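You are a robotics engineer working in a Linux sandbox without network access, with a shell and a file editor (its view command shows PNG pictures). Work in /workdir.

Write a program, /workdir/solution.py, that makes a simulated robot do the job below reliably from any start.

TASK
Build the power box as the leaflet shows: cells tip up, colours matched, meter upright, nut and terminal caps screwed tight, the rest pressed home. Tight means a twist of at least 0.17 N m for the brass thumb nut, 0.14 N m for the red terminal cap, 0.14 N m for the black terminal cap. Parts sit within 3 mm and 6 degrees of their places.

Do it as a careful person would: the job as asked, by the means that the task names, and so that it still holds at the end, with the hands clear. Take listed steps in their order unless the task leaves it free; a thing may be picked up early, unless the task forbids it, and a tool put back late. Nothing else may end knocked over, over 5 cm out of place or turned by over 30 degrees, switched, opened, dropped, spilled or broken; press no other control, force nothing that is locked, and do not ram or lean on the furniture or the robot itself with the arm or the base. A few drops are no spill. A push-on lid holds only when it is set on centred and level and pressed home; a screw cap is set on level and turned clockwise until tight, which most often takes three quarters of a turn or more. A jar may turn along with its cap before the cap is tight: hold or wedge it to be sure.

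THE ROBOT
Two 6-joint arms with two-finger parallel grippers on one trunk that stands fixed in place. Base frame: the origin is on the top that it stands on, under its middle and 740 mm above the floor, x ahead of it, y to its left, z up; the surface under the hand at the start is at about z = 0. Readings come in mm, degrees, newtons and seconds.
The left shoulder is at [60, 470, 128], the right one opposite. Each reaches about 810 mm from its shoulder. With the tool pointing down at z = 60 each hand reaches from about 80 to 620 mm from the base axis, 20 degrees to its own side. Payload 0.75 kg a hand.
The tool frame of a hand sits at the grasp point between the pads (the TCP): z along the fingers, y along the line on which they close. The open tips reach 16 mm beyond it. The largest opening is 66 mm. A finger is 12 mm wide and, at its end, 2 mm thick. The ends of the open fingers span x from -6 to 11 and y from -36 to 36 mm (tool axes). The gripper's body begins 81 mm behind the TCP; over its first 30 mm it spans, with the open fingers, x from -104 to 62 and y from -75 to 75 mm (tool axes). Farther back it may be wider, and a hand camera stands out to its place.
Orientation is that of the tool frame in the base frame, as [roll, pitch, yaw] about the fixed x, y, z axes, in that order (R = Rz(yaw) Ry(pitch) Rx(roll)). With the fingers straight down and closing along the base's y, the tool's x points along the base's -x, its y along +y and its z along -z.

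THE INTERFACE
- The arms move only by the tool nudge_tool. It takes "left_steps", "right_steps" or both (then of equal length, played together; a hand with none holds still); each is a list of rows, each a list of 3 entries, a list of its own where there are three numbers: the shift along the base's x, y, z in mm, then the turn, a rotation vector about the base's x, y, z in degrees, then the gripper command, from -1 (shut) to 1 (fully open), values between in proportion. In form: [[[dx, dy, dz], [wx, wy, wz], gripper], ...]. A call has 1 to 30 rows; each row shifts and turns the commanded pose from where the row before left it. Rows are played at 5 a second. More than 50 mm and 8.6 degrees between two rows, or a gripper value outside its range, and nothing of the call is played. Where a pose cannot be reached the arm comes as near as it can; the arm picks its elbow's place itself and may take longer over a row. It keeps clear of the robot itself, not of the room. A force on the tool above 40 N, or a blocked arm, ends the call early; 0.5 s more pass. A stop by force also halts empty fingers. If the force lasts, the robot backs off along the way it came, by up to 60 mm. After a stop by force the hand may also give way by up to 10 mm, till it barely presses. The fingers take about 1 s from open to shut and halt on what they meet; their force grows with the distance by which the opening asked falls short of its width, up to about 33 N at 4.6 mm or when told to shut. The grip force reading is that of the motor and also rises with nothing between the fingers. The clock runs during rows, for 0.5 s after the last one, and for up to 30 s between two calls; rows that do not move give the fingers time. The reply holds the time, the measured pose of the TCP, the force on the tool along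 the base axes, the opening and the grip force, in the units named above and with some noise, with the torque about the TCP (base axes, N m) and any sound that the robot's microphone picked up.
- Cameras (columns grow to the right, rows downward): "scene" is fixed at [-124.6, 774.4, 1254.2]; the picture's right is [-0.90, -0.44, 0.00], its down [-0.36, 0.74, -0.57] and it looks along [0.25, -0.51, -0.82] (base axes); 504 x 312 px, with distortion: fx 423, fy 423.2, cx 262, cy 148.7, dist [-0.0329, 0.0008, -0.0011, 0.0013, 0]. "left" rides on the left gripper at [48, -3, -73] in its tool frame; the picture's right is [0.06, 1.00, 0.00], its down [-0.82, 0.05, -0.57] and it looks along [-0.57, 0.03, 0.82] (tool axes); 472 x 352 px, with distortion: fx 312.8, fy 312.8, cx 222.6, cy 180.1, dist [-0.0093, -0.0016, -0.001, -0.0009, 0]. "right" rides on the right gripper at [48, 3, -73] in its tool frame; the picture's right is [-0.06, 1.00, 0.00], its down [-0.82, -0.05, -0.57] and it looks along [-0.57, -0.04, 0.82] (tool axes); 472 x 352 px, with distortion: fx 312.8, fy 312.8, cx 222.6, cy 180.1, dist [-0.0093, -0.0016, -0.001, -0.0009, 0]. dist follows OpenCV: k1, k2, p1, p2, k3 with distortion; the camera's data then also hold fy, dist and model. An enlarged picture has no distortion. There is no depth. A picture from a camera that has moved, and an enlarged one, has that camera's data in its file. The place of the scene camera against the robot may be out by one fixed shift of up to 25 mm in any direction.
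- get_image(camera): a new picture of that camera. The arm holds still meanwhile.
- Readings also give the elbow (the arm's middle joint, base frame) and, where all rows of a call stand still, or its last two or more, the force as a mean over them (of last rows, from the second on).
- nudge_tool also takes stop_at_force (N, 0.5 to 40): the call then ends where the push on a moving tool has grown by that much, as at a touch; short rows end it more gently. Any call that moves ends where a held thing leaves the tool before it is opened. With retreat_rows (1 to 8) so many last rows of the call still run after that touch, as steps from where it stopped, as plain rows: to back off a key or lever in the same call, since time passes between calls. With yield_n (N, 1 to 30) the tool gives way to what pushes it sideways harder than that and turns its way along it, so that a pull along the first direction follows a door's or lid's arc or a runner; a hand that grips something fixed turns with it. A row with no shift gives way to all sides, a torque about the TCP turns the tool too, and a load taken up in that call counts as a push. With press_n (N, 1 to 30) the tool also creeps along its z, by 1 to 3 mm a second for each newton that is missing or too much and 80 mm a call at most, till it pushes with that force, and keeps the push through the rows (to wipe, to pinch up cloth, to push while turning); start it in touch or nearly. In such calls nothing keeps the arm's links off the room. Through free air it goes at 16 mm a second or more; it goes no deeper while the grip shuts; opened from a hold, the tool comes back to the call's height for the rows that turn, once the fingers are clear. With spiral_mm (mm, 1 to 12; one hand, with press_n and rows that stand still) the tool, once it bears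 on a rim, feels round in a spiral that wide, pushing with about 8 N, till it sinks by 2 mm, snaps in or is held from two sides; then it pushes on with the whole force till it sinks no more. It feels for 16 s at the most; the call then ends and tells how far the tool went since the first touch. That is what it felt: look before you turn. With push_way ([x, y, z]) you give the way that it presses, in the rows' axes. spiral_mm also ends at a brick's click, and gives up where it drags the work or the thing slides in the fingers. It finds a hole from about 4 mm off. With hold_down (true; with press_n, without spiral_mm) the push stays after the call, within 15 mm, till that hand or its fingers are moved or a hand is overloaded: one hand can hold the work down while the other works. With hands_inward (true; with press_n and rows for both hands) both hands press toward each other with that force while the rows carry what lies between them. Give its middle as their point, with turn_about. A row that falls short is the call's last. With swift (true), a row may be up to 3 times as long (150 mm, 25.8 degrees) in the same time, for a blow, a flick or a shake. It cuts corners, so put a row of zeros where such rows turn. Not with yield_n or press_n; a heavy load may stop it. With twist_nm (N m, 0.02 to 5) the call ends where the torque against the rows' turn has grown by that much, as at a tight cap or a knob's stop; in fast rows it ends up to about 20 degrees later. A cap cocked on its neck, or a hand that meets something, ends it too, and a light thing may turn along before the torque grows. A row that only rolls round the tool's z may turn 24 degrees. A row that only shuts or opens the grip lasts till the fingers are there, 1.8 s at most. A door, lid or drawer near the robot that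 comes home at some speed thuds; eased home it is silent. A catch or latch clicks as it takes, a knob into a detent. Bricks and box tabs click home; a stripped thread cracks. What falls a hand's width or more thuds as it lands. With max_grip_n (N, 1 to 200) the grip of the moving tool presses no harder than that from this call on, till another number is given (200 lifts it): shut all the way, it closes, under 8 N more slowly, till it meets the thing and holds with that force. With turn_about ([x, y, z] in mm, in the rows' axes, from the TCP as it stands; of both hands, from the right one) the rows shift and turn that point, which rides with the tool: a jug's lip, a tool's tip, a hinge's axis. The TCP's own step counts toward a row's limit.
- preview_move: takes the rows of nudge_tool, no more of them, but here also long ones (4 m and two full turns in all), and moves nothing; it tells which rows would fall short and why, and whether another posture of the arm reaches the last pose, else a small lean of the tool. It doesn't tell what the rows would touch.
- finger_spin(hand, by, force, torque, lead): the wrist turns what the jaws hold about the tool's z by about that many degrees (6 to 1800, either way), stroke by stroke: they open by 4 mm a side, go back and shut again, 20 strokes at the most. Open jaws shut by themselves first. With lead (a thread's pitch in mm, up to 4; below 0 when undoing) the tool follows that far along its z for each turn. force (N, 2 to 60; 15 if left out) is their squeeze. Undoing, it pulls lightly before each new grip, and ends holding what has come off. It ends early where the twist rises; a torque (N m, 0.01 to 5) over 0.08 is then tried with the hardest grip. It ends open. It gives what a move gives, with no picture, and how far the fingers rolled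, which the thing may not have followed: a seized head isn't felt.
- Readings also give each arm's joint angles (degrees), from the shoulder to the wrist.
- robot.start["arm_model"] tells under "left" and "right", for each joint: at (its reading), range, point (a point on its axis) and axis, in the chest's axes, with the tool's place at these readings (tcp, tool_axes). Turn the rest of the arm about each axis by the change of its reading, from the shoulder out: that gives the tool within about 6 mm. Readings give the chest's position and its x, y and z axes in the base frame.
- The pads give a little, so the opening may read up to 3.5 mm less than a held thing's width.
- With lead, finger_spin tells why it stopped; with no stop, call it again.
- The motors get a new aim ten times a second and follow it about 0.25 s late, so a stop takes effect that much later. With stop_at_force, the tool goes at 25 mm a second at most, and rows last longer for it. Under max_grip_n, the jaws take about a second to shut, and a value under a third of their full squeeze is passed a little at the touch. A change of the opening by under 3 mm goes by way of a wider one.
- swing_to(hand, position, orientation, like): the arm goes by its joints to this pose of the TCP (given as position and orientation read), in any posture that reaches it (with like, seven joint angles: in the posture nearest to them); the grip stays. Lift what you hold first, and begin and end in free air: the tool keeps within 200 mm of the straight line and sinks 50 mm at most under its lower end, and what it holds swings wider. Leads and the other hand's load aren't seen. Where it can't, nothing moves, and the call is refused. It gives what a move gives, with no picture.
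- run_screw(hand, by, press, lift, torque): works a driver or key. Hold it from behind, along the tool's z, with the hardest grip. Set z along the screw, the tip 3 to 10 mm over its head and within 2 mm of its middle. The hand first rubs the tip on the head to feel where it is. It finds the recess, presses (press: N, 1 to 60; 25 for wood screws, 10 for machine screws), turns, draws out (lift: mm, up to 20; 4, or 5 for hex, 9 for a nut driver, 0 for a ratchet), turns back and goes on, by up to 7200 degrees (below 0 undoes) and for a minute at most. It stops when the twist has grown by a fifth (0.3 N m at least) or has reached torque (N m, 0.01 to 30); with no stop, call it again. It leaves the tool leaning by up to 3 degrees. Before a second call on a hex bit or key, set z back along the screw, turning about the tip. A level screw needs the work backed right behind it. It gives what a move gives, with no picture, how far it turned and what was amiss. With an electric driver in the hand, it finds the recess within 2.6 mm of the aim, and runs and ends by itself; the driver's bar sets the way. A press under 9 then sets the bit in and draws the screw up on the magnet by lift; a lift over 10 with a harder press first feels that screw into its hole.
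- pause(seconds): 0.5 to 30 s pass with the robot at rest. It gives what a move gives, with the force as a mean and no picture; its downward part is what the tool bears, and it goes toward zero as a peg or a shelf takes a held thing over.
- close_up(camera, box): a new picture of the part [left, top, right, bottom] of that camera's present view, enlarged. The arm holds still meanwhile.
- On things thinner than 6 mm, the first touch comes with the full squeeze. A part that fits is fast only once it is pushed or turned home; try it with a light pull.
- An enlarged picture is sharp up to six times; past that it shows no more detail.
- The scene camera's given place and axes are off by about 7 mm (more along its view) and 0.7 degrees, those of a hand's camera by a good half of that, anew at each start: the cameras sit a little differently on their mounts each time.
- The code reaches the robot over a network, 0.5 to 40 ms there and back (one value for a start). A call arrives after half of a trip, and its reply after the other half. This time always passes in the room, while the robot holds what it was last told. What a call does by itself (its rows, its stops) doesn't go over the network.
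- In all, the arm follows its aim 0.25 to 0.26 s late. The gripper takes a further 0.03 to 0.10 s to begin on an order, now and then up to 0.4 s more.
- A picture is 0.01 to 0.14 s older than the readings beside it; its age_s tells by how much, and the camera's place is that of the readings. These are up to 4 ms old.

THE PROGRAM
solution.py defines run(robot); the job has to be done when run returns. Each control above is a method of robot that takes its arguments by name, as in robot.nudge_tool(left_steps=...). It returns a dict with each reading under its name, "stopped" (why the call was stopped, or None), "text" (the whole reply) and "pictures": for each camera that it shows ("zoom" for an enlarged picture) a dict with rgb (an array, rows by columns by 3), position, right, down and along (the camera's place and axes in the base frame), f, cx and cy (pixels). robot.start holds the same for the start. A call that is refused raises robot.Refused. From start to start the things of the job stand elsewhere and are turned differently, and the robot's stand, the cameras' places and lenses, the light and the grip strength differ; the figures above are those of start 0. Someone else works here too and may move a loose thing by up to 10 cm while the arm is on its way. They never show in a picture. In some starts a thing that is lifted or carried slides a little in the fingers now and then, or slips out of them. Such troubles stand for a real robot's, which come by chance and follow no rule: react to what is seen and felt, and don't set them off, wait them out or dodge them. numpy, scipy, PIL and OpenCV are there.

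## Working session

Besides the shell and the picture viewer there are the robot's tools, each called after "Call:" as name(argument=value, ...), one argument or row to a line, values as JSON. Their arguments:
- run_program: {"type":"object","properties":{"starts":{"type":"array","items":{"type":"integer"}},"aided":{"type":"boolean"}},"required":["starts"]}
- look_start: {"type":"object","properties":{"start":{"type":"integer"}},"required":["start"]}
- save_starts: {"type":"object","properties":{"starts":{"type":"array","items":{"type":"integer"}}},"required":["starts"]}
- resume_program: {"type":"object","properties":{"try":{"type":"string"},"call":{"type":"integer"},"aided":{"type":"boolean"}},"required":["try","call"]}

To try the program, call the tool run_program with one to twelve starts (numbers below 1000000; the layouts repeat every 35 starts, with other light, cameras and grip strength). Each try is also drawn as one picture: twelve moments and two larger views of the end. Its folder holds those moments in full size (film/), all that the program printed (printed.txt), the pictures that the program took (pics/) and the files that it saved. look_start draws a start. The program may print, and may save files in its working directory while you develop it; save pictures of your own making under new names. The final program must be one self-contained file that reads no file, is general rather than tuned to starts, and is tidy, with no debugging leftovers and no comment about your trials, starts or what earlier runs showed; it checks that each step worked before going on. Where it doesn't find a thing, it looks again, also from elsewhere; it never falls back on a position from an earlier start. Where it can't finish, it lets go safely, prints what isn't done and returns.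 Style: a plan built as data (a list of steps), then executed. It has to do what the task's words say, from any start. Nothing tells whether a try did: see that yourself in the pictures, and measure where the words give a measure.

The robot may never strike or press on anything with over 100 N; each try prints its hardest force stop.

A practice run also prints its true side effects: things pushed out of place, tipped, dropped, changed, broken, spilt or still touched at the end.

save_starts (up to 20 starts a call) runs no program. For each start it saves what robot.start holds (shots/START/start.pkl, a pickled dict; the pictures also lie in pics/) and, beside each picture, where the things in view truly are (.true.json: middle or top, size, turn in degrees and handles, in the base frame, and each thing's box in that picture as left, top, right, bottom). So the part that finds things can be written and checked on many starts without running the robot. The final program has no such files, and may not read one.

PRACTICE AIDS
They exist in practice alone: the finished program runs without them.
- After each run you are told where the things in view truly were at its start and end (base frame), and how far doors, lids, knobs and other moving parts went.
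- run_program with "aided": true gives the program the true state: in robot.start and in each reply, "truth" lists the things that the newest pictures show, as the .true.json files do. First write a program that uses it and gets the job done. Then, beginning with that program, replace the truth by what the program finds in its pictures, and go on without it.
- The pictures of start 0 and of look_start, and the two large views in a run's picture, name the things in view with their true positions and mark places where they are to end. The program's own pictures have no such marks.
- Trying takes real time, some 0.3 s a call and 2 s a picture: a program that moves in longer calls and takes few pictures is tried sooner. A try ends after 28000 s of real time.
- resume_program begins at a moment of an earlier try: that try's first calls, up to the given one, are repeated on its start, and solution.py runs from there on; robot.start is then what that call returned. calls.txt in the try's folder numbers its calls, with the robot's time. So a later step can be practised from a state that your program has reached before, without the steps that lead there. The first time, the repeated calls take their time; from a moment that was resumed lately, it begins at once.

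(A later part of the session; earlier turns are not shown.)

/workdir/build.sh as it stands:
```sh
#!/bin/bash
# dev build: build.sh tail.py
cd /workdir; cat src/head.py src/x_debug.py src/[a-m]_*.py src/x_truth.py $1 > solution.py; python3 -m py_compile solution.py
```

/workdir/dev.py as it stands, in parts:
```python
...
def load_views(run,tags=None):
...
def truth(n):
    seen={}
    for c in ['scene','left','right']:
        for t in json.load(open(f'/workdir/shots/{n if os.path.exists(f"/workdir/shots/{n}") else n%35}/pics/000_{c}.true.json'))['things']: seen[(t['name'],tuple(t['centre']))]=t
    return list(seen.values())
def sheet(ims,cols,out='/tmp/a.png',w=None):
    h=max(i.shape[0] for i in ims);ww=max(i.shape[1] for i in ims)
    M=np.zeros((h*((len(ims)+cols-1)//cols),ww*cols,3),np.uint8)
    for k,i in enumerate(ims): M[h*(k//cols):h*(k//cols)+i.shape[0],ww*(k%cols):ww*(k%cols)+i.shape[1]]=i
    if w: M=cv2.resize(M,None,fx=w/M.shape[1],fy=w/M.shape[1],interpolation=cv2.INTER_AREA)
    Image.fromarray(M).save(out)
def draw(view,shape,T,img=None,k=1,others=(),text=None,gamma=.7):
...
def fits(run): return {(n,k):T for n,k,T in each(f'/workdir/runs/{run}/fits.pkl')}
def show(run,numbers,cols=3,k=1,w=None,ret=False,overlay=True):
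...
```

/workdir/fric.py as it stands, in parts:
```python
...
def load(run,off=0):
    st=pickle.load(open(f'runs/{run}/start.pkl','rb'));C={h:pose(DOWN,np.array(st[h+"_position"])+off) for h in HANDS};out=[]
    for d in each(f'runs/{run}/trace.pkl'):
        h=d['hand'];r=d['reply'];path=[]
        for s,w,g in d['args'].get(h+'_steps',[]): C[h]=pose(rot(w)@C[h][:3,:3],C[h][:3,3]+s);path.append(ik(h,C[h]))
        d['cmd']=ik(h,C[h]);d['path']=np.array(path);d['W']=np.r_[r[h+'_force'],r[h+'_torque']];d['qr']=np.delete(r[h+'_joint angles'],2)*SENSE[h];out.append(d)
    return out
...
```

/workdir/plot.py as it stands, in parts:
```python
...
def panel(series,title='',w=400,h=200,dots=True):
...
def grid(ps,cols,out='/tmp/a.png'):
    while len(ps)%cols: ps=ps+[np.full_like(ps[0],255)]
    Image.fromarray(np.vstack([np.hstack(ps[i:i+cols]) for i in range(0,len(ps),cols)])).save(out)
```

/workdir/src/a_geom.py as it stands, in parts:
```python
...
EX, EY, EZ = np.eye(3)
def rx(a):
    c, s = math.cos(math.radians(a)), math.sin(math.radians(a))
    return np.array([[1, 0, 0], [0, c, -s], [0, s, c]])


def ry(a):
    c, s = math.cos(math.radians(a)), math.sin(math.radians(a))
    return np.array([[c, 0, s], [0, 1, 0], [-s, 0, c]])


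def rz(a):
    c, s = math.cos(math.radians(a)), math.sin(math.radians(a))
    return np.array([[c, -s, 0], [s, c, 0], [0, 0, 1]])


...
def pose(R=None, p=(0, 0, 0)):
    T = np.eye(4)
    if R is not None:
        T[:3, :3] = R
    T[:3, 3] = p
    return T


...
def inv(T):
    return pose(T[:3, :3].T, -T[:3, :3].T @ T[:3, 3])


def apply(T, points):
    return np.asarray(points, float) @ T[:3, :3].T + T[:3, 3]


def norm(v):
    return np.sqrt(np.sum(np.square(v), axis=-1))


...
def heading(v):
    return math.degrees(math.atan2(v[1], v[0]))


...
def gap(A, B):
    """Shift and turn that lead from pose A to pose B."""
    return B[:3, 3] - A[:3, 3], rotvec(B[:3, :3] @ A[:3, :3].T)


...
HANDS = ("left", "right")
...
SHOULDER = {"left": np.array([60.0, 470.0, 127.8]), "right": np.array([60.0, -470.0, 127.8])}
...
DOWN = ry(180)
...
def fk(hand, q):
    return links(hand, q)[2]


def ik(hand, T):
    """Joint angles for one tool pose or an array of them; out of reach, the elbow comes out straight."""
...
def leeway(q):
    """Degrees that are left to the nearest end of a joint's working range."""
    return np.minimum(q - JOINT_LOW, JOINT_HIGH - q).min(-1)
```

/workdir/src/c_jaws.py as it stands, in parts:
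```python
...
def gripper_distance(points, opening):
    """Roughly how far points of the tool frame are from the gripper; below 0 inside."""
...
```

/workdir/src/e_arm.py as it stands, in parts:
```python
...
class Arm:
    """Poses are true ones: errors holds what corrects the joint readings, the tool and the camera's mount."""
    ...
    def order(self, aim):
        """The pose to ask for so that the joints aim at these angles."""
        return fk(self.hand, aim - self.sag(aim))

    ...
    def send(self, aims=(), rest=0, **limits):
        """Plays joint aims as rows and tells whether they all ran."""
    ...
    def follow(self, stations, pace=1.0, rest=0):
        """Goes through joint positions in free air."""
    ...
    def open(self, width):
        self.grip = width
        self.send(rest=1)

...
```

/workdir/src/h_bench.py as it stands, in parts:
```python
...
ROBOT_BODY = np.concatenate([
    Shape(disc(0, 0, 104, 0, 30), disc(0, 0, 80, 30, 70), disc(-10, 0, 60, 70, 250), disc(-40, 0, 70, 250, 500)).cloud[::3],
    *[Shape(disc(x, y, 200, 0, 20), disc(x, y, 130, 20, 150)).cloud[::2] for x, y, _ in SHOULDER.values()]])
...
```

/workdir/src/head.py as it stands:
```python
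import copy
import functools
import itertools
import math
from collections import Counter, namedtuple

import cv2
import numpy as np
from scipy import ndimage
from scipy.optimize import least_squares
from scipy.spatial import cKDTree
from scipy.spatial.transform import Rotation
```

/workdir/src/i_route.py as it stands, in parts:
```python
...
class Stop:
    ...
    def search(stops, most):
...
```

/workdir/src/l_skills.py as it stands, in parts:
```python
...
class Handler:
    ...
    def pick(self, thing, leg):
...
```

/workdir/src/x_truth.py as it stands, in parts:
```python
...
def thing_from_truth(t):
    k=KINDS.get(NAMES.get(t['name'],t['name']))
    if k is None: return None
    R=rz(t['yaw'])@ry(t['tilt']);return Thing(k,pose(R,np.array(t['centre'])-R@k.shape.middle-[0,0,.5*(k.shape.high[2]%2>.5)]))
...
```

```bash
cd /workdir
sed -n 1229,1245p runs/021_start3/log.txt | sed -E 's/ +/ /g' | cut -c1-220; grep -n "upper arm" runs/021_start3/log.txt | cut -c1-110 | tail -8; grep -n "travel" runs/021_start3/log.txt | tail -12; ls runs/021_start3/film
```

```text
 832 796.4 INSPECT knob view 324 0.71 135 [-0.6 0.5 2.0 | -0.8 -1.3 -0.0] ['snap']
 833 796.4 witness after 325
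 833 796.4 ===== 16 outlet
 833 796.4 route outlet 50 [('right', '[234.8 -261.8 32.9 | -179.4 27.4 -154.2]', '[372.9 76.2 136.6 | 180.0 27.5 -122.4]')]
 833 796.4 travel right [ 63.51 -19.63 146.81 -34.86 34.12 55.82] level 70 slack 4.9
 834 799.4 > nudge_ {'right_steps': 11} [ 234.33 -262.23 68.8 ] F [-0.3 1.7 4.8] M [-0.27, 0.1, -0.16] w 48.3 0.2 
 835 799.4 locate outlet view 326 0.85 1.0 known 0.83 best outlet 0.91 [ 0.17 -0.93 0.18 0.36 0.78 0.01]
 836 800.2 > nudge_ {'right_steps': 1} [ 235.44 -264.02 57.62] F [-0.4 2.3 4.3] M [-0.28, -0.06, -0.07] w 48.3 0.0 
 837 801.3 > nudge_ {'right_steps': 3} [ 235.52 -262.8 34.86] F [-0.6 1.4 4.5] M [-0.23, 0.04, -0.21] w 48.3 0.0 
 837 801.3 settle [-0.27 -0.02 -1.65 0.25 -0.14 -0.01]
 838 802.0 > nudge_ {'right_steps': 1} [ 235.56 -263. 33.5 ] F [-1.9 -0.8 4.7] M [-0.26, 0.03, -0.23] w 48.3 0.1 
 838 802.0 settle [-0.29 0.2 -0.29 0.42 -0.24 -0.15]
 839 802.0 between view 327 0.77 1.0 [ 0.11 -0.17 0.27 -0.15 -0.14 -0.04]
 840 803.1 > nudge_ {'right_steps': 1} [ 236.59 -262.51 33.65] F [-0.6 -0.2 2.7] M [0.12, -0.06, 0.12] w 34.6 21.0 
 840 803.1 gripped 34.6 of 36
 840 803.1 travel right [62.1 42.75 35.41 -6.29 74.6 0.26] level 70 slack 2.35
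 841 804.3 > nudge_ {'right_steps': 12} [ 239.11 -261.8 85.18] F [1.8 2.3 3.6] M [-0.23, 0.13, -0.22] w 34.6 21.6 STOP stopped in row 4 (right hand): the arm was blocked (upper arm on something outside); the commanded po
1437: 960  946.0       > nudge_ {'right_steps': 6} [ 167.31 -249.2   189.05] F [ 3.4  8.5 -6.1] M [0.24, -0.08
1438: 960  946.0 TROUBLE the right arm was stopped: stopped in row 2 (right hand): the arm was blocked (upper 
1441: 961  947.2       > nudge_ {'right_steps': 6} [ 161.67 -259.77  157.48] F [ 0.6  0.9 -5.2] M [0.24, -0.02
1442: 961  947.2 TROUBLE the right arm was stopped: stopped in row 3 (right hand): the arm was blocked (upper 
1443: 961  947.2 GAVE UP the right arm was stopped: stopped in row 3 (right hand): the arm was blocked (upper 
1444: 962  948.5       > nudge_ {'right_steps': 4} [ 167.77 -255.41  194.28] F [ 6.  14.6 -9.1] M [0.27, -0.18
1448: 963  949.5       > nudge_ {'right_steps': 6} [ 168.25 -256.49  192.44] F [-0.9 -2.4 -5.1] M [0.22, -0.07
1449: 963  949.5 TROUBLE the right arm was stopped: stopped in row 2 (right hand): the arm was blocked (upper 
1382: 928  920.3   travel right [ 58.15  40.35  43.34  14.29  73.88 146.28] level 0 slack 6.11
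1420: 953  934.5   travel right [ 65.32 -32.51 153.3   -9.04  56.79  -0.28] level 290 slack -4.66
1427: 956  941.9   travel right [ 65.32 -32.51 153.3   -9.04  56.79  -0.28] level 0 slack 4.38
1431: 957  942.6   travel right [ 65.32 -32.51 153.3   -9.04  56.79  -0.28] level 0 slack 4.38
1436: 959  945.1   travel right [ 65.32 -32.51 153.3   -9.04  56.79  -0.28] level 0 slack 4.51
1440: 960  946.0   travel right [ 65.32 -32.51 153.3   -9.04  56.79  -0.28] level 0 slack 4.57
1447: 962  948.5   travel right [ 58.22 -18.56 143.59  -6.52  51.18  -1.4 ] level 0 slack 10.46
1451: 963  949.5   travel right [ 58.22 -18.56 143.59  -6.52  51.18  -1.4 ] level 0 slack 10.42
1462: 970  955.7   travel right [ 55.98  30.34  53.95  -1.21  98.23 -17.73] level 0 slack 2.26
1465: 972  958.2   travel right [ 55.98  29.66  56.48  -1.1   96.22 -17.7 ] level 0 slack 9.55
1525:1013  998.1   travel right [  57.96   27.62   60.05   -5.15   92.4  -160.  ] level 190 slack 9.19
1662:1111 1120.0   travel right [ -0. -12.  95.  15.  90. -90.] level 0 slack 9.3
00_0s.png
01_39s.png
02_75s.png
03_110s.png
04_162s.png
05_228s.png
06_385s.png
07_535s.png
08_696s.png
09_826s.png
10_964s.png
11_1123s.png
```

View /workdir/runs/021_start3/film.png

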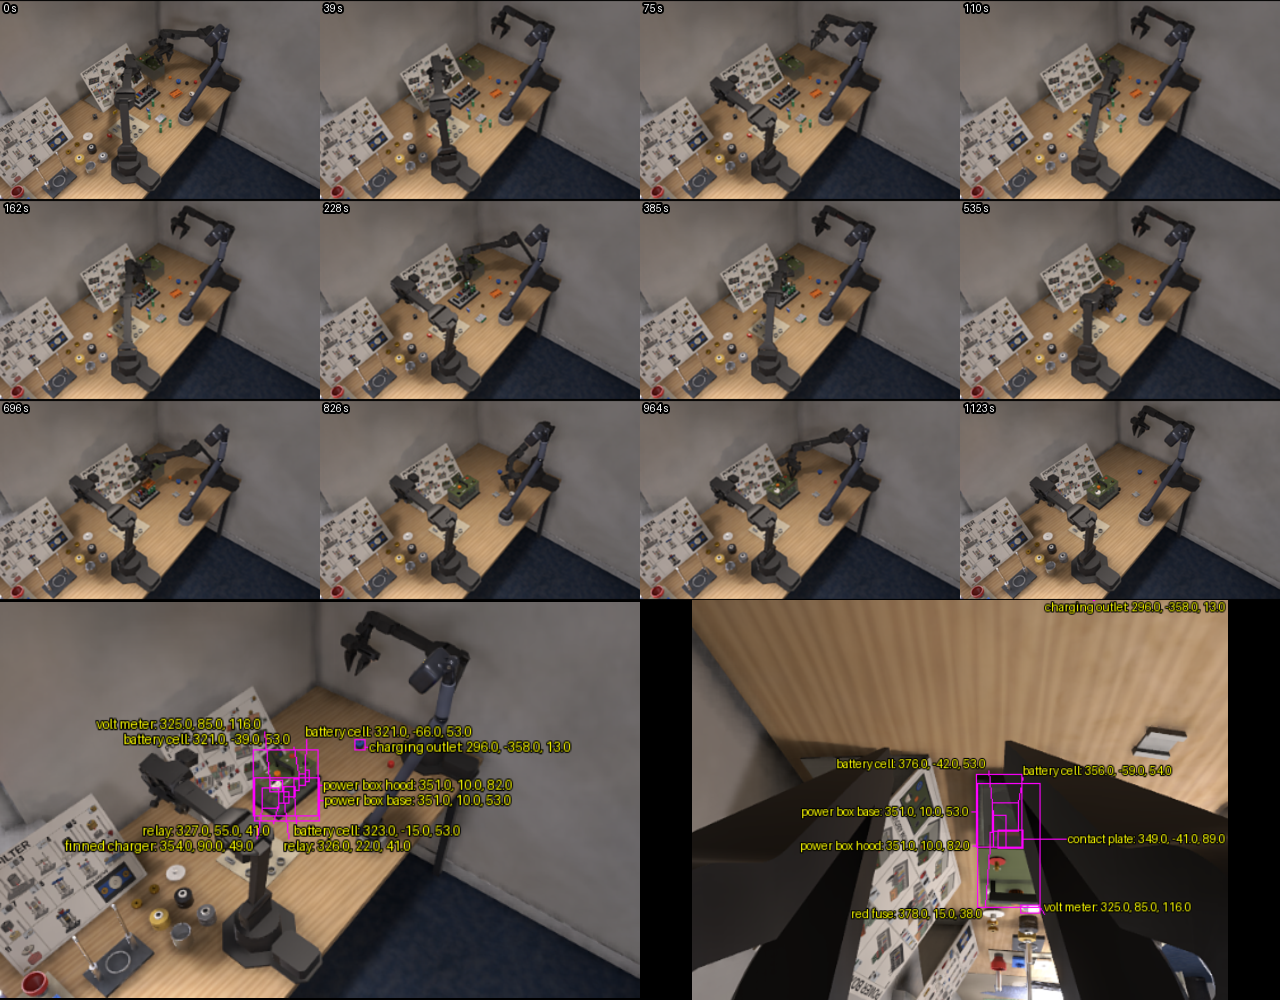

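```bash
cd /workdir && cat > /tmp/a.py <<'E'
exec(open('/workdir/dev.py').read())
run='021_start1';F=fits(run);L=open(f'runs/{run}/log.txt').read().split('\n')
last=None;pick={}
for l in L:
    m=re.search(r'gauge view (\d+)',l)
    if m: last=int(m[1])
    m=re.search(r'===== (\d+) (.*)',l)
    if m: name=m[2]
    if ' over [' in l: pick.setdefault(name,last)
print(pick)
ims=[]
for v in load_views(run,lambda d,n:n in pick.values()):
    name=[k for k in pick if pick[k]==v.number][0]
    ims.append(draw(v,None,None,k=1,text=name,gamma=.6))
sheet(ims[:12],4,w=1700)
E
./py /tmp/a.py
```

```text
{'cell': 170, 'plate': 268, 'nut': 282, 'blue fuse': 308, 'relay': 332, 'hood': 1015, 'knob': 1027, 'outlet': 1044, 'meter': 1058, 'red cap': 1072, 'black cap': 1094}
```

View /tmp/a.png

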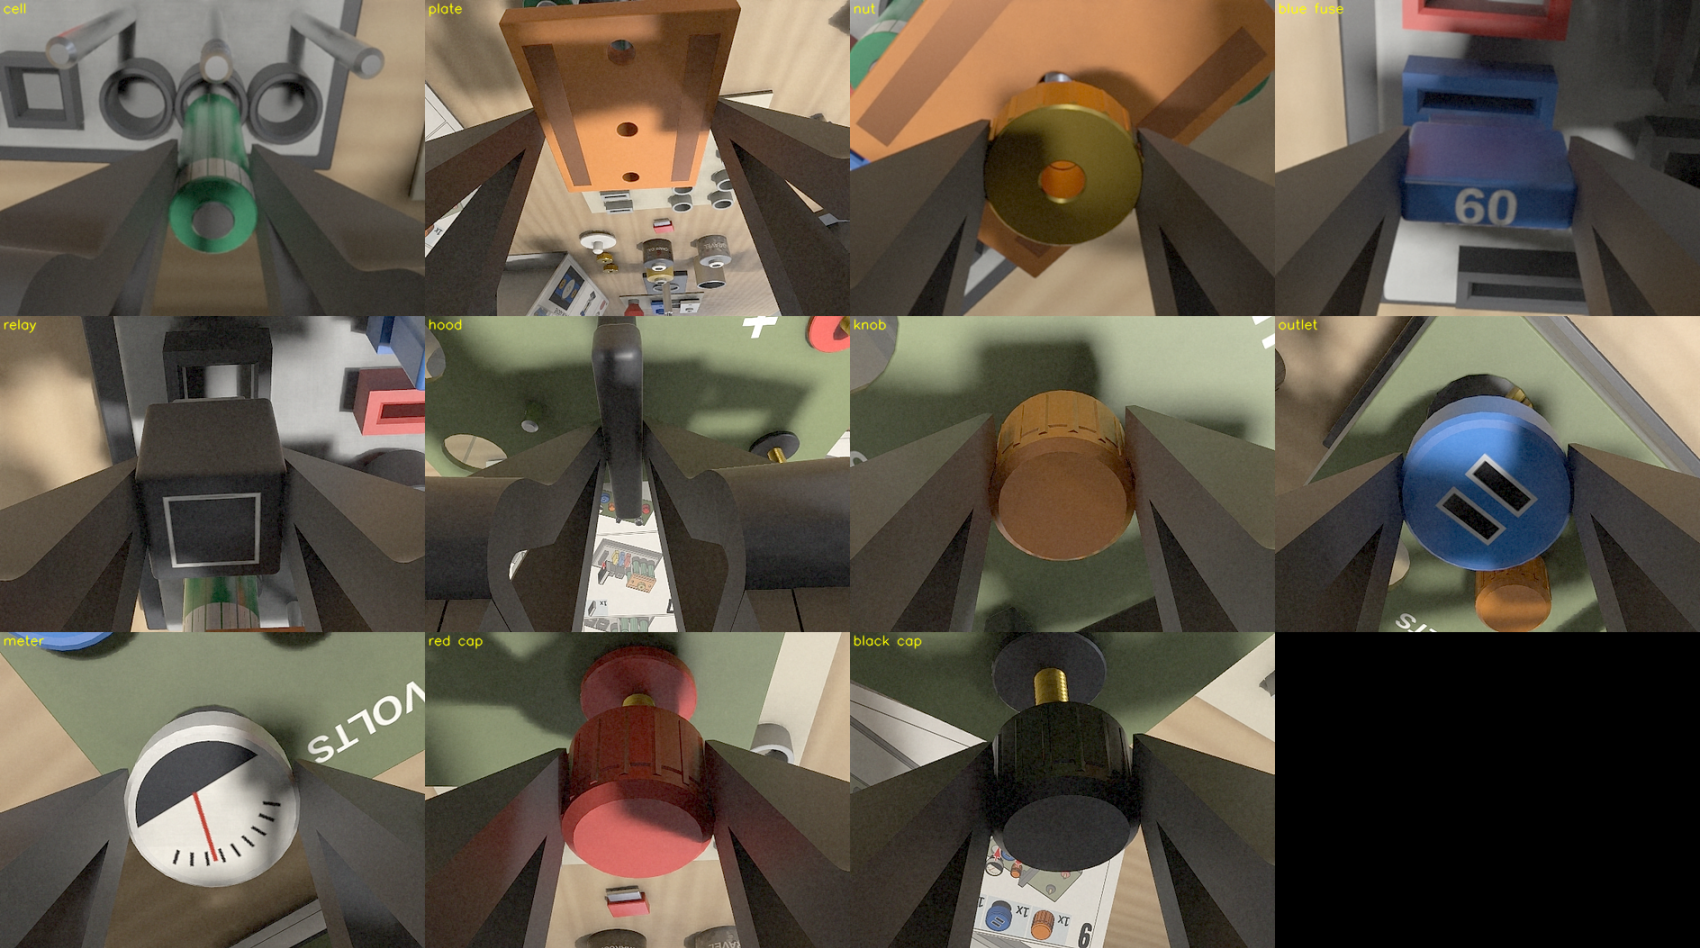

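```bash
cd /workdir && Q=1 W=170 ./lg 021_start1 '= 8 red' '= 9 blue' | grep -v travel | head -20; Q=1 W=170 ./lg 021_start1 '= 10 yel' '= 11 ' | grep -v travel| head -16; Q=1 W=250 ./lg 021_start1 '= 13 ch' '= 14 ' | grep -v travel| head -16
```

```text
 650 601.5 ===== 8 red fuse
 650 601.5 route red fuse inf []
 650 601.5 TROUBLE no hand can take the red fuse to its place
 651 603.1 route red fuse inf []
 651 603.1 TROUBLE no hand can take the red fuse to its place
 651 603.1 route red fuse inf []
 651 603.1 TROUBLE no hand can take the red fuse to its place
 651 603.1 route red fuse inf []
 651 603.1 TROUBLE no hand can take the red fuse to its place
 651 603.1 route red fuse inf []
 651 603.1 TROUBLE no hand can take the red fuse to its place
 651 603.1 route red fuse inf []
 651 603.1 TROUBLE no hand can take the red fuse to its place
 651 603.1 GAVE UP no hand can take the red fuse to its place
 651 603.1 ===== 9 blue fuse
 684 626.1 ===== 10 yellow fuse
 684 626.1 route yellow fuse 37 [('left', '[162.7 374.4 33.3 | -179.5 -7.7 -168.1]', '[330.5 -35.1 57.1 | 179.9 -9.1 -93.5]')]
 686 630.3 locate yellow fuse view 317 0.73 1.0 known 0.67 best yellow fuse 0.79 [ 0.54 0.19 -0.85 0.61 1.55 -0.93]
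 695 636.1 between view 318 0.7 1.0 [-0.01 -0.11 0.76 -0.35 0.19 -0.01]
 696 637.3 gripped 0.0 of 29
 697 638.6 TROUBLE the fingers missed the yellow fuse
 698 640.0 route yellow fuse 38 [('left', '[162.8 374.2 37.3 | -179.9 4.3 11.0]', '[330.5 -36.1 61.2 | -179.9 4.1 86.5]')]
 700 645.2 locate yellow fuse view 319 0.58 1.0 known 0.79 best yellow fuse 0.64 [ 0.46 -0.52 -0.17 0.04 0.09 0.14]
 709 651.3 between view 320 0.6 1.0 [-0.19 -0. 0.46 -0.09 -0.15 0.32]
 710 652.7 gripped 0.0 of 29
 711 653.8 TROUBLE the fingers missed the yellow fuse
 712 655.2 route yellow fuse 41 [('left', '[162.5 372.8 37.6 | -179.7 -4.0 101.5]', '[329.7 -36.8 61.2 | 179.9 -3.9 -3.5]')]
 714 657.6 locate yellow fuse view 321 0.62 1.0 known 0.79 best yellow fuse 0.68 [ 0.24 0.08 -0.13 0.63 -0.51 -0.78]
 723 664.1 between view 322 0.65 1.0 [ 0.24 0.27 -0.07 0.17 -0. 0.16]
 724 665.1 gripped 0.0 of 9
 725 666.2 TROUBLE the fingers missed the yellow fuse
 823 746.1 ===== 13 charger
 823 746.1 route charger 102 [('right', '[168.8 -24.0 18.8 | -179.2 -34.8 -122.6]', '[328.7 -235.0 41.2 | -180.0 54.0 -180.0]'), ('right', '[340.0 -259.3 38.0 | -180.0 63.0 -90.0]', '[349.9 -68.8 72.2 | -180.0 -26.9 -3.6]')]
 825 749.2 locate charger view 355 0.62 1.0 known 0.63 best charger 0.68 [ 2.65 3.98 -1.2 0.59 0.96 -0.03]
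 829 752.6 between view 356 0.56 1.0 [ 0.15 -0.19 0.25 -0.02 0.47 -0.16]
 830 754.1 gripped 53.9 of 55
 832 758.7 gauge view 357 0.27 364 [-0.06 0.18 1.17 -0.1 -1.09 -1.07] loose 0.3 [-0.32 1.63 -2.99 1.13 28.2 0.39]
 835 761.9 put [339.6 -207.3 34.0 | 89.9 -0.5 0.1] [340.0 -207.5 33.0 | 90.0 0.0 0.0]
 837 764.2 route charger 53 [('right', '[339.6 -259.1 38.0 | -180.0 63.0 -90.0]', '[349.9 -68.8 72.2 | -180.0 -26.9 -3.6]')]
 839 770.6 locate charger view 358 0.32 0.05 known 0.68 best charger 0.38 [-2.28 5.86 0.91 1.65 -0.87 -2.56]
 839 770.6 TROUBLE the charger is not where it was seen
1005 934.6 survey 35 ['tray 0.72 349,241', 'red fuse 0.73 350,391 lying', 'wider nut 0.71 462,504', 'red cap 0.80 248,-301', 'knob 0.71 400,-414', 'outlet 0.79 49,-142', 'meter 0.69 107,-264', 'black cap 0.64 400,-139', 'wider nut 0.67 461,570', 'yel
1005 934.6 route charger 52 [('right', '[232.3 -141.2 40.9 | 179.6 -50.3 -84.9]', '[348.4 -68.7 71.3 | 179.9 35.9 176.4]')]
1007 937.9 locate charger view 478 0.19 1.0 known 0.5 best charger 0.25 [-0.65 0.25 0.25 -0.77 0.67 -0.92]
1007 937.9 TROUBLE the charger is not where it was seen
1170 1075.2 survey 32 ['red fuse 0.73 350,391 lying', 'wider nut 0.71 462,504', 'red cap 0.80 248,-301', 'knob 0.71 400,-414', 'outlet 0.79 49,-142', 'meter 0.69 107,-264', 'black cap 0.64 400,-139', 'wider nut 0.67 461,570', 'yellow fuse 0.80 162,37
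1314 1203.5 survey 28 ['hood 0.67 518,-338', 'tray 0.74 349,236', 'red fuse 0.72 350,391 lying', 'outlet 0.77 50,-143', 'meter 0.68 107,-265', 'red cap 0.78 248,-301', 'knob 0.73 400,-413', 'black cap 0.68 401,-140', 'wider nut 0.67 461,570', 'wider 
```

```bash
cd /workdir && sed -n '/ 686 /,/ 697 /p' runs/021_start1/log.txt | sed -E 's/ +/ /g' | cut -c1-200 | head -24; cat > /tmp/a.py <<'E'
exec(open('/workdir/dev.py').read())
show('021_start1',[317,318,322,356,357,358])
E
./py /tmp/a.py
```

```text
 686 630.3 locate yellow fuse view 317 0.73 1.0 known 0.67 best yellow fuse 0.79 [ 0.54 0.19 -0.85 0.61 1.55 -0.93]
 687 631.0 > nudge_ {'left_steps': 2} [163.31 372.19 98.84] F [ 0. -1. 6.3] M [0.29, 0.3, -0.04] w 40.9 0.0 left hand out of reach, approached as far as the arm can: row 1 (row 1: the arm would meet t
 688 631.8 > nudge_ {'left_steps': 6} [163.21 372.29 98.75] F [ 0. -0.9 5. ] M [0.26, 0.21, -0.04] w 40.9 0.0 left hand out of reach, approached as far as the arm can: row 1 (row 1: the arm would meet
 688 631.8 settle [ 0.11 2.12 -66.29 -0.24 2.09 -0.72]
 689 632.5 > nudge_ {'left_steps': 2} [163.11 372.29 98.65] F [-0.2 -1. 3.9] M [0.22, 0.24, -0.04] w 40.9 0.1 left hand out of reach, approached as far as the arm can: row 1 (row 1: the arm would meet
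 689 632.5 settle [ 0.21 2.12 -66.19 -0.24 2.09 -0.72]
 690 633.2 > nudge_ {'left_steps': 1} [162.91 372.09 98.53] F [ 0. -0.1 3.8] M [0.23, 0.25, -0.05] w 40.9 0.1 left hand out of reach, approached as far as the arm can: row 1 (row 1: the arm would meet
 690 633.2 settle [ 0.43 2.32 -66.08 -0.22 2. -0.72]
 691 634.0 > nudge_ {'left_steps': 1} [162.81 372.07 98.43] F [-0.3 0. 3.4] M [0.23, 0.17, -0.04] w 40.9 0.0 left hand out of reach, approached as far as the arm can: row 1 (row 1: the arm would meet 
 691 634.0 settle [ 0.54 2.32 -65.98 -0.31 1.97 -0.7 ]
 692 634.7 > nudge_ {'left_steps': 1} [162.81 372.18 98.33] F [-0.8 1.8 4.7] M [0.24, 0.21, -0.09] w 40.9 0.0 left hand out of reach, approached as far as the arm can: row 1 (row 1: the arm would meet
 692 634.7 settle [ 0.54 2.22 -65.88 -0.31 1.97 -0.7 ]
 693 635.4 > nudge_ {'left_steps': 1} [162.71 372.18 98.33] F [-0.6 0.5 4.4] M [0.2, 0.16, -0.03] w 40.9 0.0 left hand out of reach, approached as far as the arm can: row 1 (row 1: the arm would meet 
 693 635.4 settle [ 0.64 2.22 -65.88 -0.31 1.97 -0.7 ]
 694 636.1 > nudge_ {'left_steps': 1} [162.71 372.18 98.23] F [-0.7 -0.1 3.9] M [0.21, 0.21, -0.04] w 40.9 0.0 left hand out of reach, approached as far as the arm can: row 1 (row 1: the arm would mee
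 695 636.1 between view 318 0.7 1.0 [-0.01 -0.11 0.76 -0.35 0.19 -0.01]
 696 637.3 > nudge_ {'left_steps': 1} [162.61 372.28 98.03] F [ 4.4 -3.2 2.8] M [0.13, 0.13, -0.01] w 0.0 20.0 
 696 637.3 gripped 0.0 of 29
 697 638.6 > nudge_ {'left_steps': 1} [162.61 372.38 97.93] F [ 0.2 -0.9 4. ] M [0.26, 0.25, -0.07] w 40.6 0.1 
```

View /tmp/a.png

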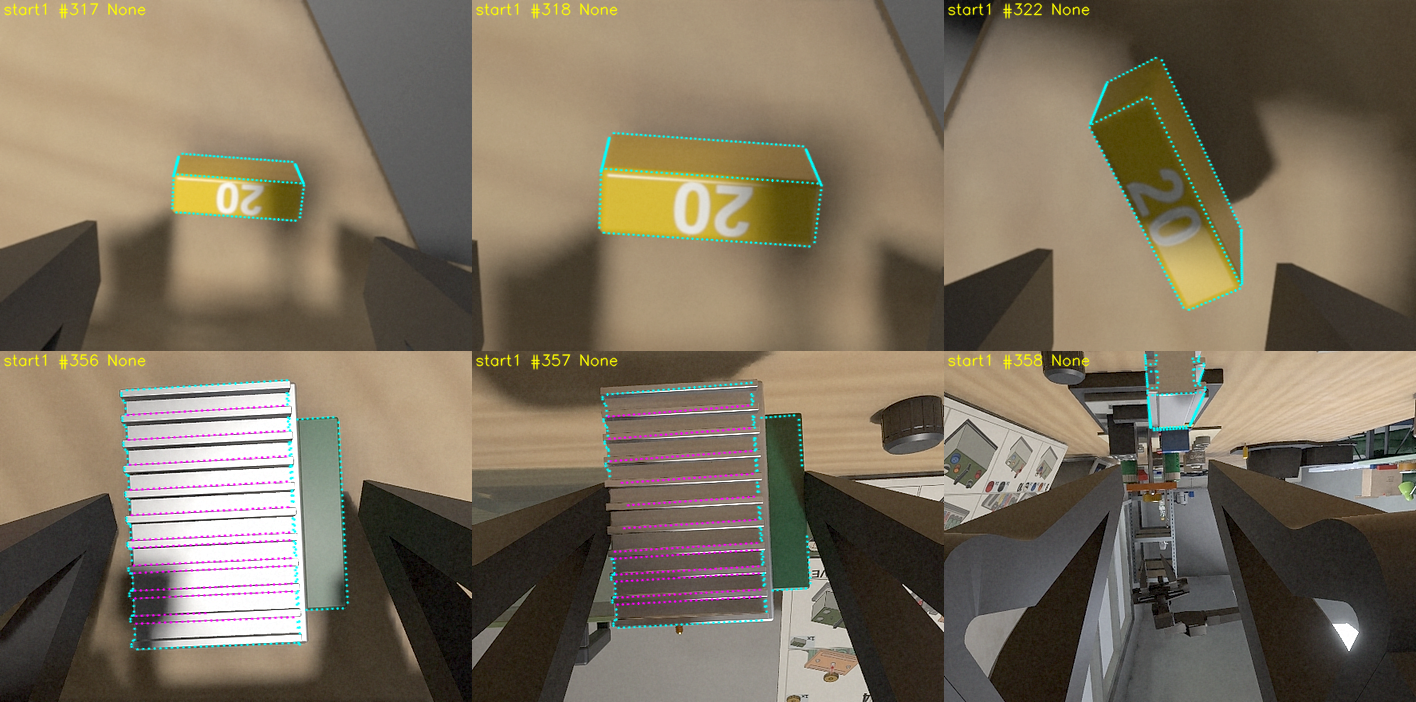

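```bash
cd /workdir && grep -h -o "\(left\|right\) hand out of reach.*" runs/*/log.txt | cut -c1-330 | sed -E 's/rows? [0-9, ]+//g' | sort | uniq -c | sort -rn | head -6; grep -n -B1 "robot's body" runs/021_start1/log.txt | head -3 | cut -c1-420;grep " 684 .*travel" runs/021_start1/log.txt; cat > /tmp/a.py <<'E'
exec(open('/workdir/dev.py').read())
R=[]
for s in range(35):
    for t in truth(s):
        th=thing_from_truth(t)
        if th: c=np.array(t['centre']);R.append((int(min(norm(c[:2]-S[:2]) for S in SHOULDER.values())),int(norm(c[:2])),s,th.kind.name,c[:2].astype(int).tolist(),t['tilt']))
print(*sorted(R)[:14],sep='\n');print(*sorted(R)[-5:],sep='\n');print(*sorted(R,key=lambda r:r[1])[:8],sep='\n')
E
./py /tmp/a.py
```

```text
      6 left hand out of reach, approached as far as the arm can: (: the arm would meet the robot's body; short by 43.0 mm and 6.0 degrees)
      3 left hand out of reach, approached as far as the arm can: (: the arm would meet the robot's body; short by 44.0 mm and 6.0 degrees)
      3 left hand out of reach, approached as far as the arm can: (: the arm would meet the robot's body; short by 20.0 mm and 4.0 degrees) / stops so far: 1
      2 left hand out of reach, approached as far as the arm can: (: the arm would meet the robot's body; short by 44.0 mm and 6.0 degrees) / stops so far: 1
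      2 left hand out of reach, approached as far as the arm can: (: the arm would meet the robot's body; short by 43.0 mm and 6.0 degrees) / stops so far: 1
      2 left hand out of reach, approached as far as the arm can: (: the arm would meet the robot's body; short by 40.0 mm and 7.0 degrees)
870- 684  626.1   travel left [-34.09 -32.03 150.41  -7.46  68.93 -44.79] level 130 slack 4.24
871: 685  630.3       > nudge_ {'left_steps': 18} [163.31 372.19  99.15] F [ 0.6 -0.1  5.7] M [0.29, 0.23, -0.04] w 40.9 0.2  left hand out of reach, approached as far as the arm can: row 17 (row 17: the arm would meet the robot's body; short by 15.0 mm and 0.0 degrees)
872- 686  630.3   locate yellow fuse view 317 0.73 1.0 known 0.67 best yellow fuse 0.79 [ 0.54  0.19 -0.85  0.61  1.55 -0.93]
 684  626.1   travel left [-34.09 -32.03 150.41  -7.46  68.93 -44.79] level 130 slack 4.24
(123, 359, 32, 'yellow fuse', [87, 349], 0)
(126, 387, 26, 'cell', [130, 365], 0)
(127, 399, 34, 'cell', [143, 373], 0)
(129, 492, 24, 'cell', [189, 455], 0)
(131, 374, 25, 'cell', [121, 354], 0)
(139, 392, 14, 'blue fuse', [149, 363], 0)
(141, 396, 9, 'cell', [155, 365], 0)
(142, 459, 34, 'cell', [192, 417], 0)
(156, 355, 15, 'cell', [131, 331], 0)
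(158, 464, 9, 'yellow fuse', [209, 415], 0)
(163, 475, 23, 'meter', [217, -423], 0)
(164, 453, 0, 'charger', [210, 402], 90)
(165, 418, 20, 'blue fuse', [193, 371], 0)
(168, 348, 1, 'cell', [137, 320], 0)
(607, 458, 0, 'nut', [458, 11], 0)
(610, 451, 1, 'cell', [451, -1], 0)
(612, 531, 7, 'cell', [526, 73], 0)
(616, 482, 27, 'relay', [482, 21], 0)
(623, 484, 2, 'blue fuse', [484, 13], 0)
(453, 81, 14, 'yellow fuse', [80, 17], 0)
(455, 86, 21, 'blue fuse', [85, -15], 0)
(427, 100, 31, 'nut', [90, 44], 0)
(465, 102, 12, 'relay', [102, 6], 0)
(378, 103, 28, 'cell', [47, 92], 0)
(396, 106, 32, 'meter', [77, -74], 0)
(459, 114, 18, 'cell', [114, -14], 0)
(365, 115, 3, 'cell', [48, 105], 0)
```

```bash
cd /workdir && cat > /tmp/tail.py <<'E'
def run(robot):
    import os
    s=int(os.getcwd().split('start')[-1]);rng=np.random.default_rng(s);h=HANDS[s%2]
    arms=[Arm(robot,x) for x in HANDS]
    for a in arms: a.follow([a.home])
    a=arms[s%2];out=[]
    for kind in ('own','mast'):
      for roll in (-135,-90,-45,0,45,90,160):
        a.follow([np.array([-a.side*(45 if kind=='own' else 60),-8,105,0,83,roll])]);a.send(rest=1);C=a.order(a.aim);n=0
        while n<(70 if kind=='own' else 30):
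            if kind=='own': p=SHOULDER[h]*[1,1,0]+rz(-a.side*rng.uniform(0,90))[:,0]*rng.uniform(110,230)+EZ*rng.uniform(15,160)
            else: p=rz(rng.uniform(-70,90)*a.side)[:,0]*rng.uniform(70,170)+EZ*rng.uniform(15,160)
            T=pose(rz(heading(p-SHOULDER[h]))@ry(rng.uniform(-20,50) if kind=='own' else rng.uniform(-25,20))@rx(rng.normal(0,15))@DOWN@rz(roll+rng.uniform(-25,25)),p);q=ik(h,T)
            if leeway(q)<0: continue
            n+=1;d,w=gap(C,T)
            try: t=robot.preview_move(**{h+'_steps':[[d.tolist(),w.tolist(),1]]})['text']
            except robot.Refused as e: t='REFUSED '+str(e)
            out.append((h,kind,q,t))
        pickle.dump(out,open('prev.pkl','wb'))
E
./build.sh /tmp/tail.py
```

```text
(no output)
```

Call:
run_program(
  starts=[1,2],
  aided=true,
)

```text
start 1: the program ran to its end; ended at 60 s after 731 calls; force stops 0; side effects: none; picture: runs/024_start1/film.png
truly, at the start (base frame, mm): power box base middle [352.0, 8.0, 53.0], turned -94.0 degrees; battery cell middle [474.0, 313.0, 33.0], turned -118.0 degrees; battery cell middle [137.0, 320.0, 33.0], turned 171.0 degrees; battery cell middle [591.0, 337.0, 33.0], turned -126.0 degrees; battery cell middle [247.0, 49.0, 33.0], turned -28.0 degrees; battery cell middle [451.0, -1.0, 33.0], turned -97.0 degrees; battery cell middle [153.0, 104.0, 33.0], turned -67.0 degrees; contact plate middle [212.0, -157.0, 14.0], turned -85.0 degrees; brass thumb nut middle [241.0, -70.0, 8.0], turned 137.0 degrees; red fuse middle [342.0, 391.0, 5.0], turned -109.0 degrees; blue fuse middle [199.0, 195.0, 17.0], turned -51.0 degrees; relay middle [456.0, -116.0, 18.0], turned -165.0 degrees; relay middle [198.0, 93.0, 18.0], turned -33.0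 degrees; finned charger middle [159.0, -28.0, 8.0], turned -32.0 degrees; power box hood middle [511.0, -340.0, 68.0], turned -96.0 degrees; volt meter middle [100.0, -266.0, 13.0], turned 14.0 degrees
truly, at the end (base frame, mm): power box base middle [352.0, 8.0, 53.0], turned -94.0 degrees; battery cell middle [474.0, 313.0, 33.0], turned -118.0 degrees; battery cell middle [137.0, 320.0, 33.0], turned 171.0 degrees; battery cell middle [591.0, 337.0, 33.0], turned -126.0 degrees; battery cell middle [247.0, 49.0, 33.0], turned -28.0 degrees; battery cell middle [451.0, -1.0, 33.0], turned -97.0 degrees; battery cell middle [153.0, 104.0, 33.0], turned -67.0 degrees; contact plate middle [212.0, -157.0, 14.0], turned -85.0 degrees; brass thumb nut middle [241.0, -70.0, 8.0], turned 137.0 degrees; red fuse middle [342.0, 391.0, 5.0], turned -109.0 degrees; blue fuse middle [199.0, 195.0, 17.0], turned -51.0 degrees; relay middle [456.0, -116.0, 18.0], turned -165.0 degrees; relay middle [198.0, 93.0, 18.0], turned -33.0 degrees; finned charger middle [159.0, -28.0, 8.0], turned -32.0 degrees; power box hood middle [511.0, -340.0, 68.0], turned -96.0 degrees; volt meter middle [100.0, -266.0, 13.0], turned 14.0 degrees

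start 2: the program ran to its end; ended at 55 s after 731 calls; force stops 0; side effects: none; picture: runs/024_start2/film.png
truly, at the start (base frame, mm): power box base middle [342.0, -2.0, 53.0], turned -90.0 degrees; battery cell middle [234.0, 148.0, 33.0], turned 113.0 degrees; battery cell middle [450.0, 57.0, 33.0], turned -102.0 degrees; battery cell middle [230.0, -91.0, 33.0], turned 64.0 degrees; battery cell middle [246.0, 46.0, 33.0], turned 166.0 degrees; battery cell middle [247.0, 97.0, 33.0], turned 65.0 degrees; contact plate middle [260.0, -195.0, 14.0], turned -90.0 degrees; brass thumb nut middle [116.0, -40.0, 8.0], turned 170.0 degrees; red fuse middle [375.0, 129.0, 5.0], turned 95.0 degrees; blue fuse middle [484.0, 13.0, 17.0], turned -4.0 degrees; yellow fuse middle [249.0, -24.0, 17.0], turned -13.0 degrees; relay middle [182.0, -93.0, 18.0], turned -40.0 degrees; relay middle [145.0, 94.0, 18.0], turned -165.0 degrees; finned charger middle [407.0, 223.0, 33.0], turned -120.0 degrees; power box hood middle [370.0, -237.0, 68.0], turned -85.0 degrees; volt meter middle [232.0, -336.0, 13.0], turned 4.0 degrees
truly, at the end (base frame, mm): power box base middle [342.0, -2.0, 53.0], turned -90.0 degrees; battery cell middle [234.0, 148.0, 33.0], turned 113.0 degrees; battery cell middle [450.0, 57.0, 33.0], turned -102.0 degrees; battery cell middle [230.0, -91.0, 33.0], turned 64.0 degrees; battery cell middle [232.0, 277.0, 33.0], turned -75.0 degrees; battery cell middle [246.0, 46.0, 33.0], turned 166.0 degrees; battery cell middle [247.0, 97.0, 33.0], turned 65.0 degrees; contact plate middle [260.0, -195.0, 14.0], turned -90.0 degrees; brass thumb nut middle [116.0, -40.0, 8.0], turned 170.0 degrees; red fuse middle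 [375.0, 129.0, 5.0], turned 95.0 degrees; blue fuse middle [484.0, 13.0, 17.0], turned -4.0 degrees; yellow fuse middle [249.0, -24.0, 17.0], turned -13.0 degrees; relay middle [182.0, -93.0, 18.0], turned -40.0 degrees; relay middle [145.0, 94.0, 18.0], turned -165.0 degrees; finned charger middle [407.0, 223.0, 33.0], turned -120.0 degrees; power box hood middle [370.0, -237.0, 68.0], turned -85.0 degrees
```

```bash
cd /workdir && cat > /tmp/a.py <<'E'
exec(open('/workdir/dev.py').read())
D=sum([pickle.load(open(f'runs/024_start{s}/prev.pkl','rb')) for s in(1,2)],[])
for t,n in Counter((k,re.sub(r'[0-9.]+','N',t)[:420]) for h,k,q,t in D).most_common(12): print(n,t)
E
./py /tmp/a.py
```

```text
799 ('own', 'every row is in reach')
341 ('mast', 'every row is in reach')
47 ('own', "right hand would fall short: row N (row N: the arm would meet the robot's body; short by N mm and N degrees; no clear posture reaches the last pose from here)")
47 ('own', "left hand would fall short: row N (row N: the arm would meet the robot's body; short by N mm and N degrees; no clear posture reaches the last pose from here)")
11 ('own', "right hand would fall short: row N (row N: the arm would meet the robot's body; short by N mm and N degrees; no clear posture reaches the last pose from here; it does with the tool turned by [-N, N, N] degrees about the base axes)")
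11 ('mast', "right hand would fall short: row N (row N: the arm would meet the robot's body; short by N mm and N degrees; no clear posture reaches the last pose from here; it does with the tool turned by [N, N, N] degrees about the base axes)")
11 ('own', 'left hand would fall short: row N (row N: joint N at its end (N is at the shoulder); short by N mm and N degrees; another posture of the arm reaches the last pose)')
11 ('mast', "left hand would fall short: row N (row N: the arm would meet the robot's body; short by N mm and N degrees; no clear posture reaches the last pose from here; it does with the tool turned by [-N, N, -N] degrees about the base axes)")
10 ('own', "left hand would fall short: row N (row N: the arm would meet the robot's body; short by N mm and N degrees; no clear posture reaches the last pose from here; it does with the tool turned by [N, N, -N] degrees about the base axes)")
9 ('mast', "left hand would fall short: row N (row N: the arm would meet the robot's body; short by N mm and N degrees; no clear posture reaches the last pose from here; it does with the tool turned by [-N, N, N] degrees about the base axes)")
8 ('own', "right hand would fall short: row N (row N: the arm would meet the robot's body; short by N mm and N degrees; no clear posture reaches the last pose from here; it does with the tool turned by [-N, N, -N] degrees about the base axes)")
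8 ('mast', "right hand would fall short: row N (row N: the arm would meet the robot's body; short by N mm and N degrees; no clear posture reaches the last pose from here)")
```

```bash
cd /workdir && cat > /tmp/a.py <<'E'
exec(open('/workdir/dev.py').read())
D=sum([pickle.load(open(f'runs/024_start{s}/prev.pkl','rb')) for s in(1,2)],[])
print([ (q.round().astype(int).tolist(),t[34:60]) for h,k,q,t in D if 'joint' in t][:4],Counter(re.sub(r'[0-9.]+','N',t.split(': ')[-1].split(';')[0]) for h,k,q,t in D))
ps=[]
for kind in('own','mast'):
    E=[(h,q,'body' in t) for h,k,q,t in D if k==kind and 'joint' not in t];bad=np.array([b for _,_,b in E])
    T=[fk(h,q) for h,q,_ in E];c=[SHOULDER[h][:2]*(kind=='own') for h,_,_ in E]
    def plot(x,y,t): 
        im=panel([(np.array([x.min()]),np.array([y.min()])),(np.array([x.max()]),np.array([y.max()]))],t,w=400,h=300)
        for a,b,z in zip(x,y,bad): cv2.circle(im,(int(35+(a-x.min())/np.ptp(x)*358),int(286-(b-y.min())/np.ptp(y)*272)),2,(255,0,0) if z else (0,160,0),-1)
        ps.append(im)
    R=lambda p:np.array([norm(apply(t,p)[:2]-k) for t,k in zip(T,c)]);Z=lambda p:np.array([apply(t,p)[2] for t in T])
    room=np.array([gripper_distance(apply(inv(t),ROBOT_BODY),66).min() for t in T])
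    plot(room,Z([0,0,0]),'room v z');plot(R([0,0,-50]),Z([0,0,-50]),'r,z of -50');plot(R([0,0,-100]),R([-90,0,-100]),'r -100 v bracket');plot(R([0,0,0]),R([0,0,-100]),'r0 v r-100')
grid(ps,4)
E
./py /tmp/a.py
```

```text
[([-5, -17, 151, 39, 55, 167], ' (row 1: joint 6 at its en'), ([61, -28, 164, -36, 40, -143], ' (row 1: joint 6 at its en'), ([48, 1, 141, -30, 71, -145], ' (row 1: joint 6 at its en'), ([58, -23, 150, -21, 67, -161], ' (row 1: joint 6 at its en')] Counter({'every row is in reach': 1140, "the arm would meet the robot's body": 230, 'joint N at its end (N is at the shoulder)': 30})
```

View /tmp/a.png

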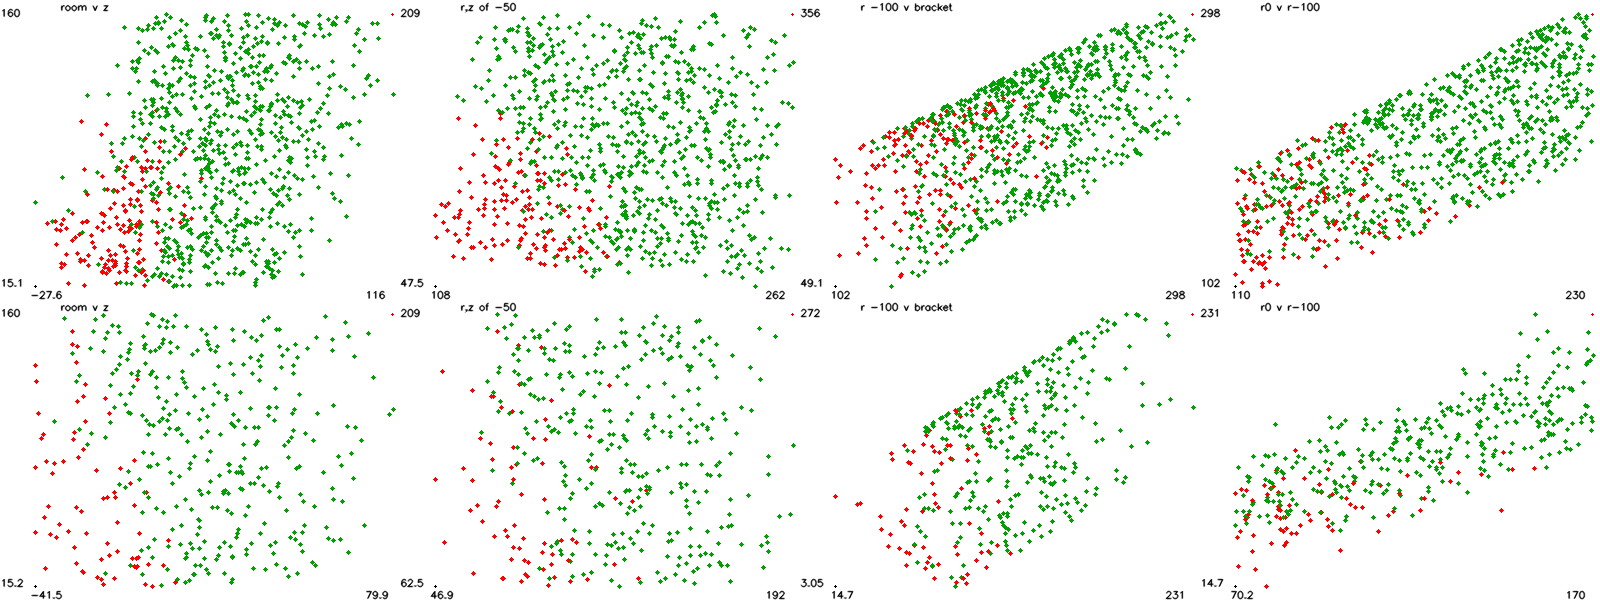

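```bash
cd /workdir && cat > /tmp/a.py <<'E'
exec(open('/workdir/dev.py').read())
from scipy.optimize import minimize
D=sum([pickle.load(open(f'runs/024_start{s}/prev.pkl','rb')) for s in(1,2)],[])
E=[(h,k,q,'body' in t) for h,k,q,t in D if 'joint' not in t];bad=np.array([e[3] for e in E]);own=np.array([e[1]=='own' for e in E])
T=np.array([fk(e[0],e[2]) for e in E]);T[:,1]*=np.array([1 if e[0]=='left' else -1 for e in E])[:,None]
def clear(x):
    P=np.array([(0,x[0],x[1]),(0,-x[0],x[1]),(0,x[2],x[3]),(0,-x[2],x[3]),(x[4],0,x[5]),(x[6],0,x[7]),(0,0,-180)]);r=np.array([x[8],x[8],x[9],x[9],x[10],x[11],x[12]])
    p=np.einsum('nij,kj->nki',T[:,:3,:3],P)+T[:,None,:3,3]
    def col(cx,cy,R,h): return np.hypot(norm(p[...,:2]-[cx,cy]),np.maximum(p[...,2]-h,0))-R-r
    return np.minimum.reduce([col(x[13],470,x[14],x[15]),col(x[16],0,x[17],x[18]),col(x[19],0,x[20],600)]).min(1)
x0=np.array([40,-10,60,-80,-80,-110,45,-90,20,25,30,20,45,60,90,90,0,60,60,-20,30.])
f=lambda x:np.logaddexp(0,clear(x)*np.where(bad,1,-1)/2.5).sum()+np.sum(((x-x0)/25)**2)
best=min((minimize(f,x0+np.random.default_rng(i).normal(0,10,len(x0)),method='BFGS',options=dict(maxiter=80)) for i in range(5)),key=lambda r:r.fun)
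c=clear(best.x);print(best.fun,best.x.round())
for m in(own,~own): print(np.sort(c[bad&m])[-8:].round(),np.sort(c[~bad&m])[:8].round())
E
time ./py /tmp/a.py
```

```text
154.83905597253755 [  32.  -12.   24.  -69. -102. -138.   38.  -97.   16.   42.   27.   16.   61.   65.  118.   32.  -24.   59.   83.  -54.   21.]
[ 5.  5.  6.  7.  8. 10. 12. 13.] [-10.  -9.  -8.  -8.  -7.  -5.  -4.  -3.]
[ 3.  4.  4.  5.  7. 11. 12. 14.] [-10.  -8.  -5.  -3.  -3.  -2.  -1.  -1.]
real	0m31.654s
user	0m31.378s
sys	0m0.044s
```

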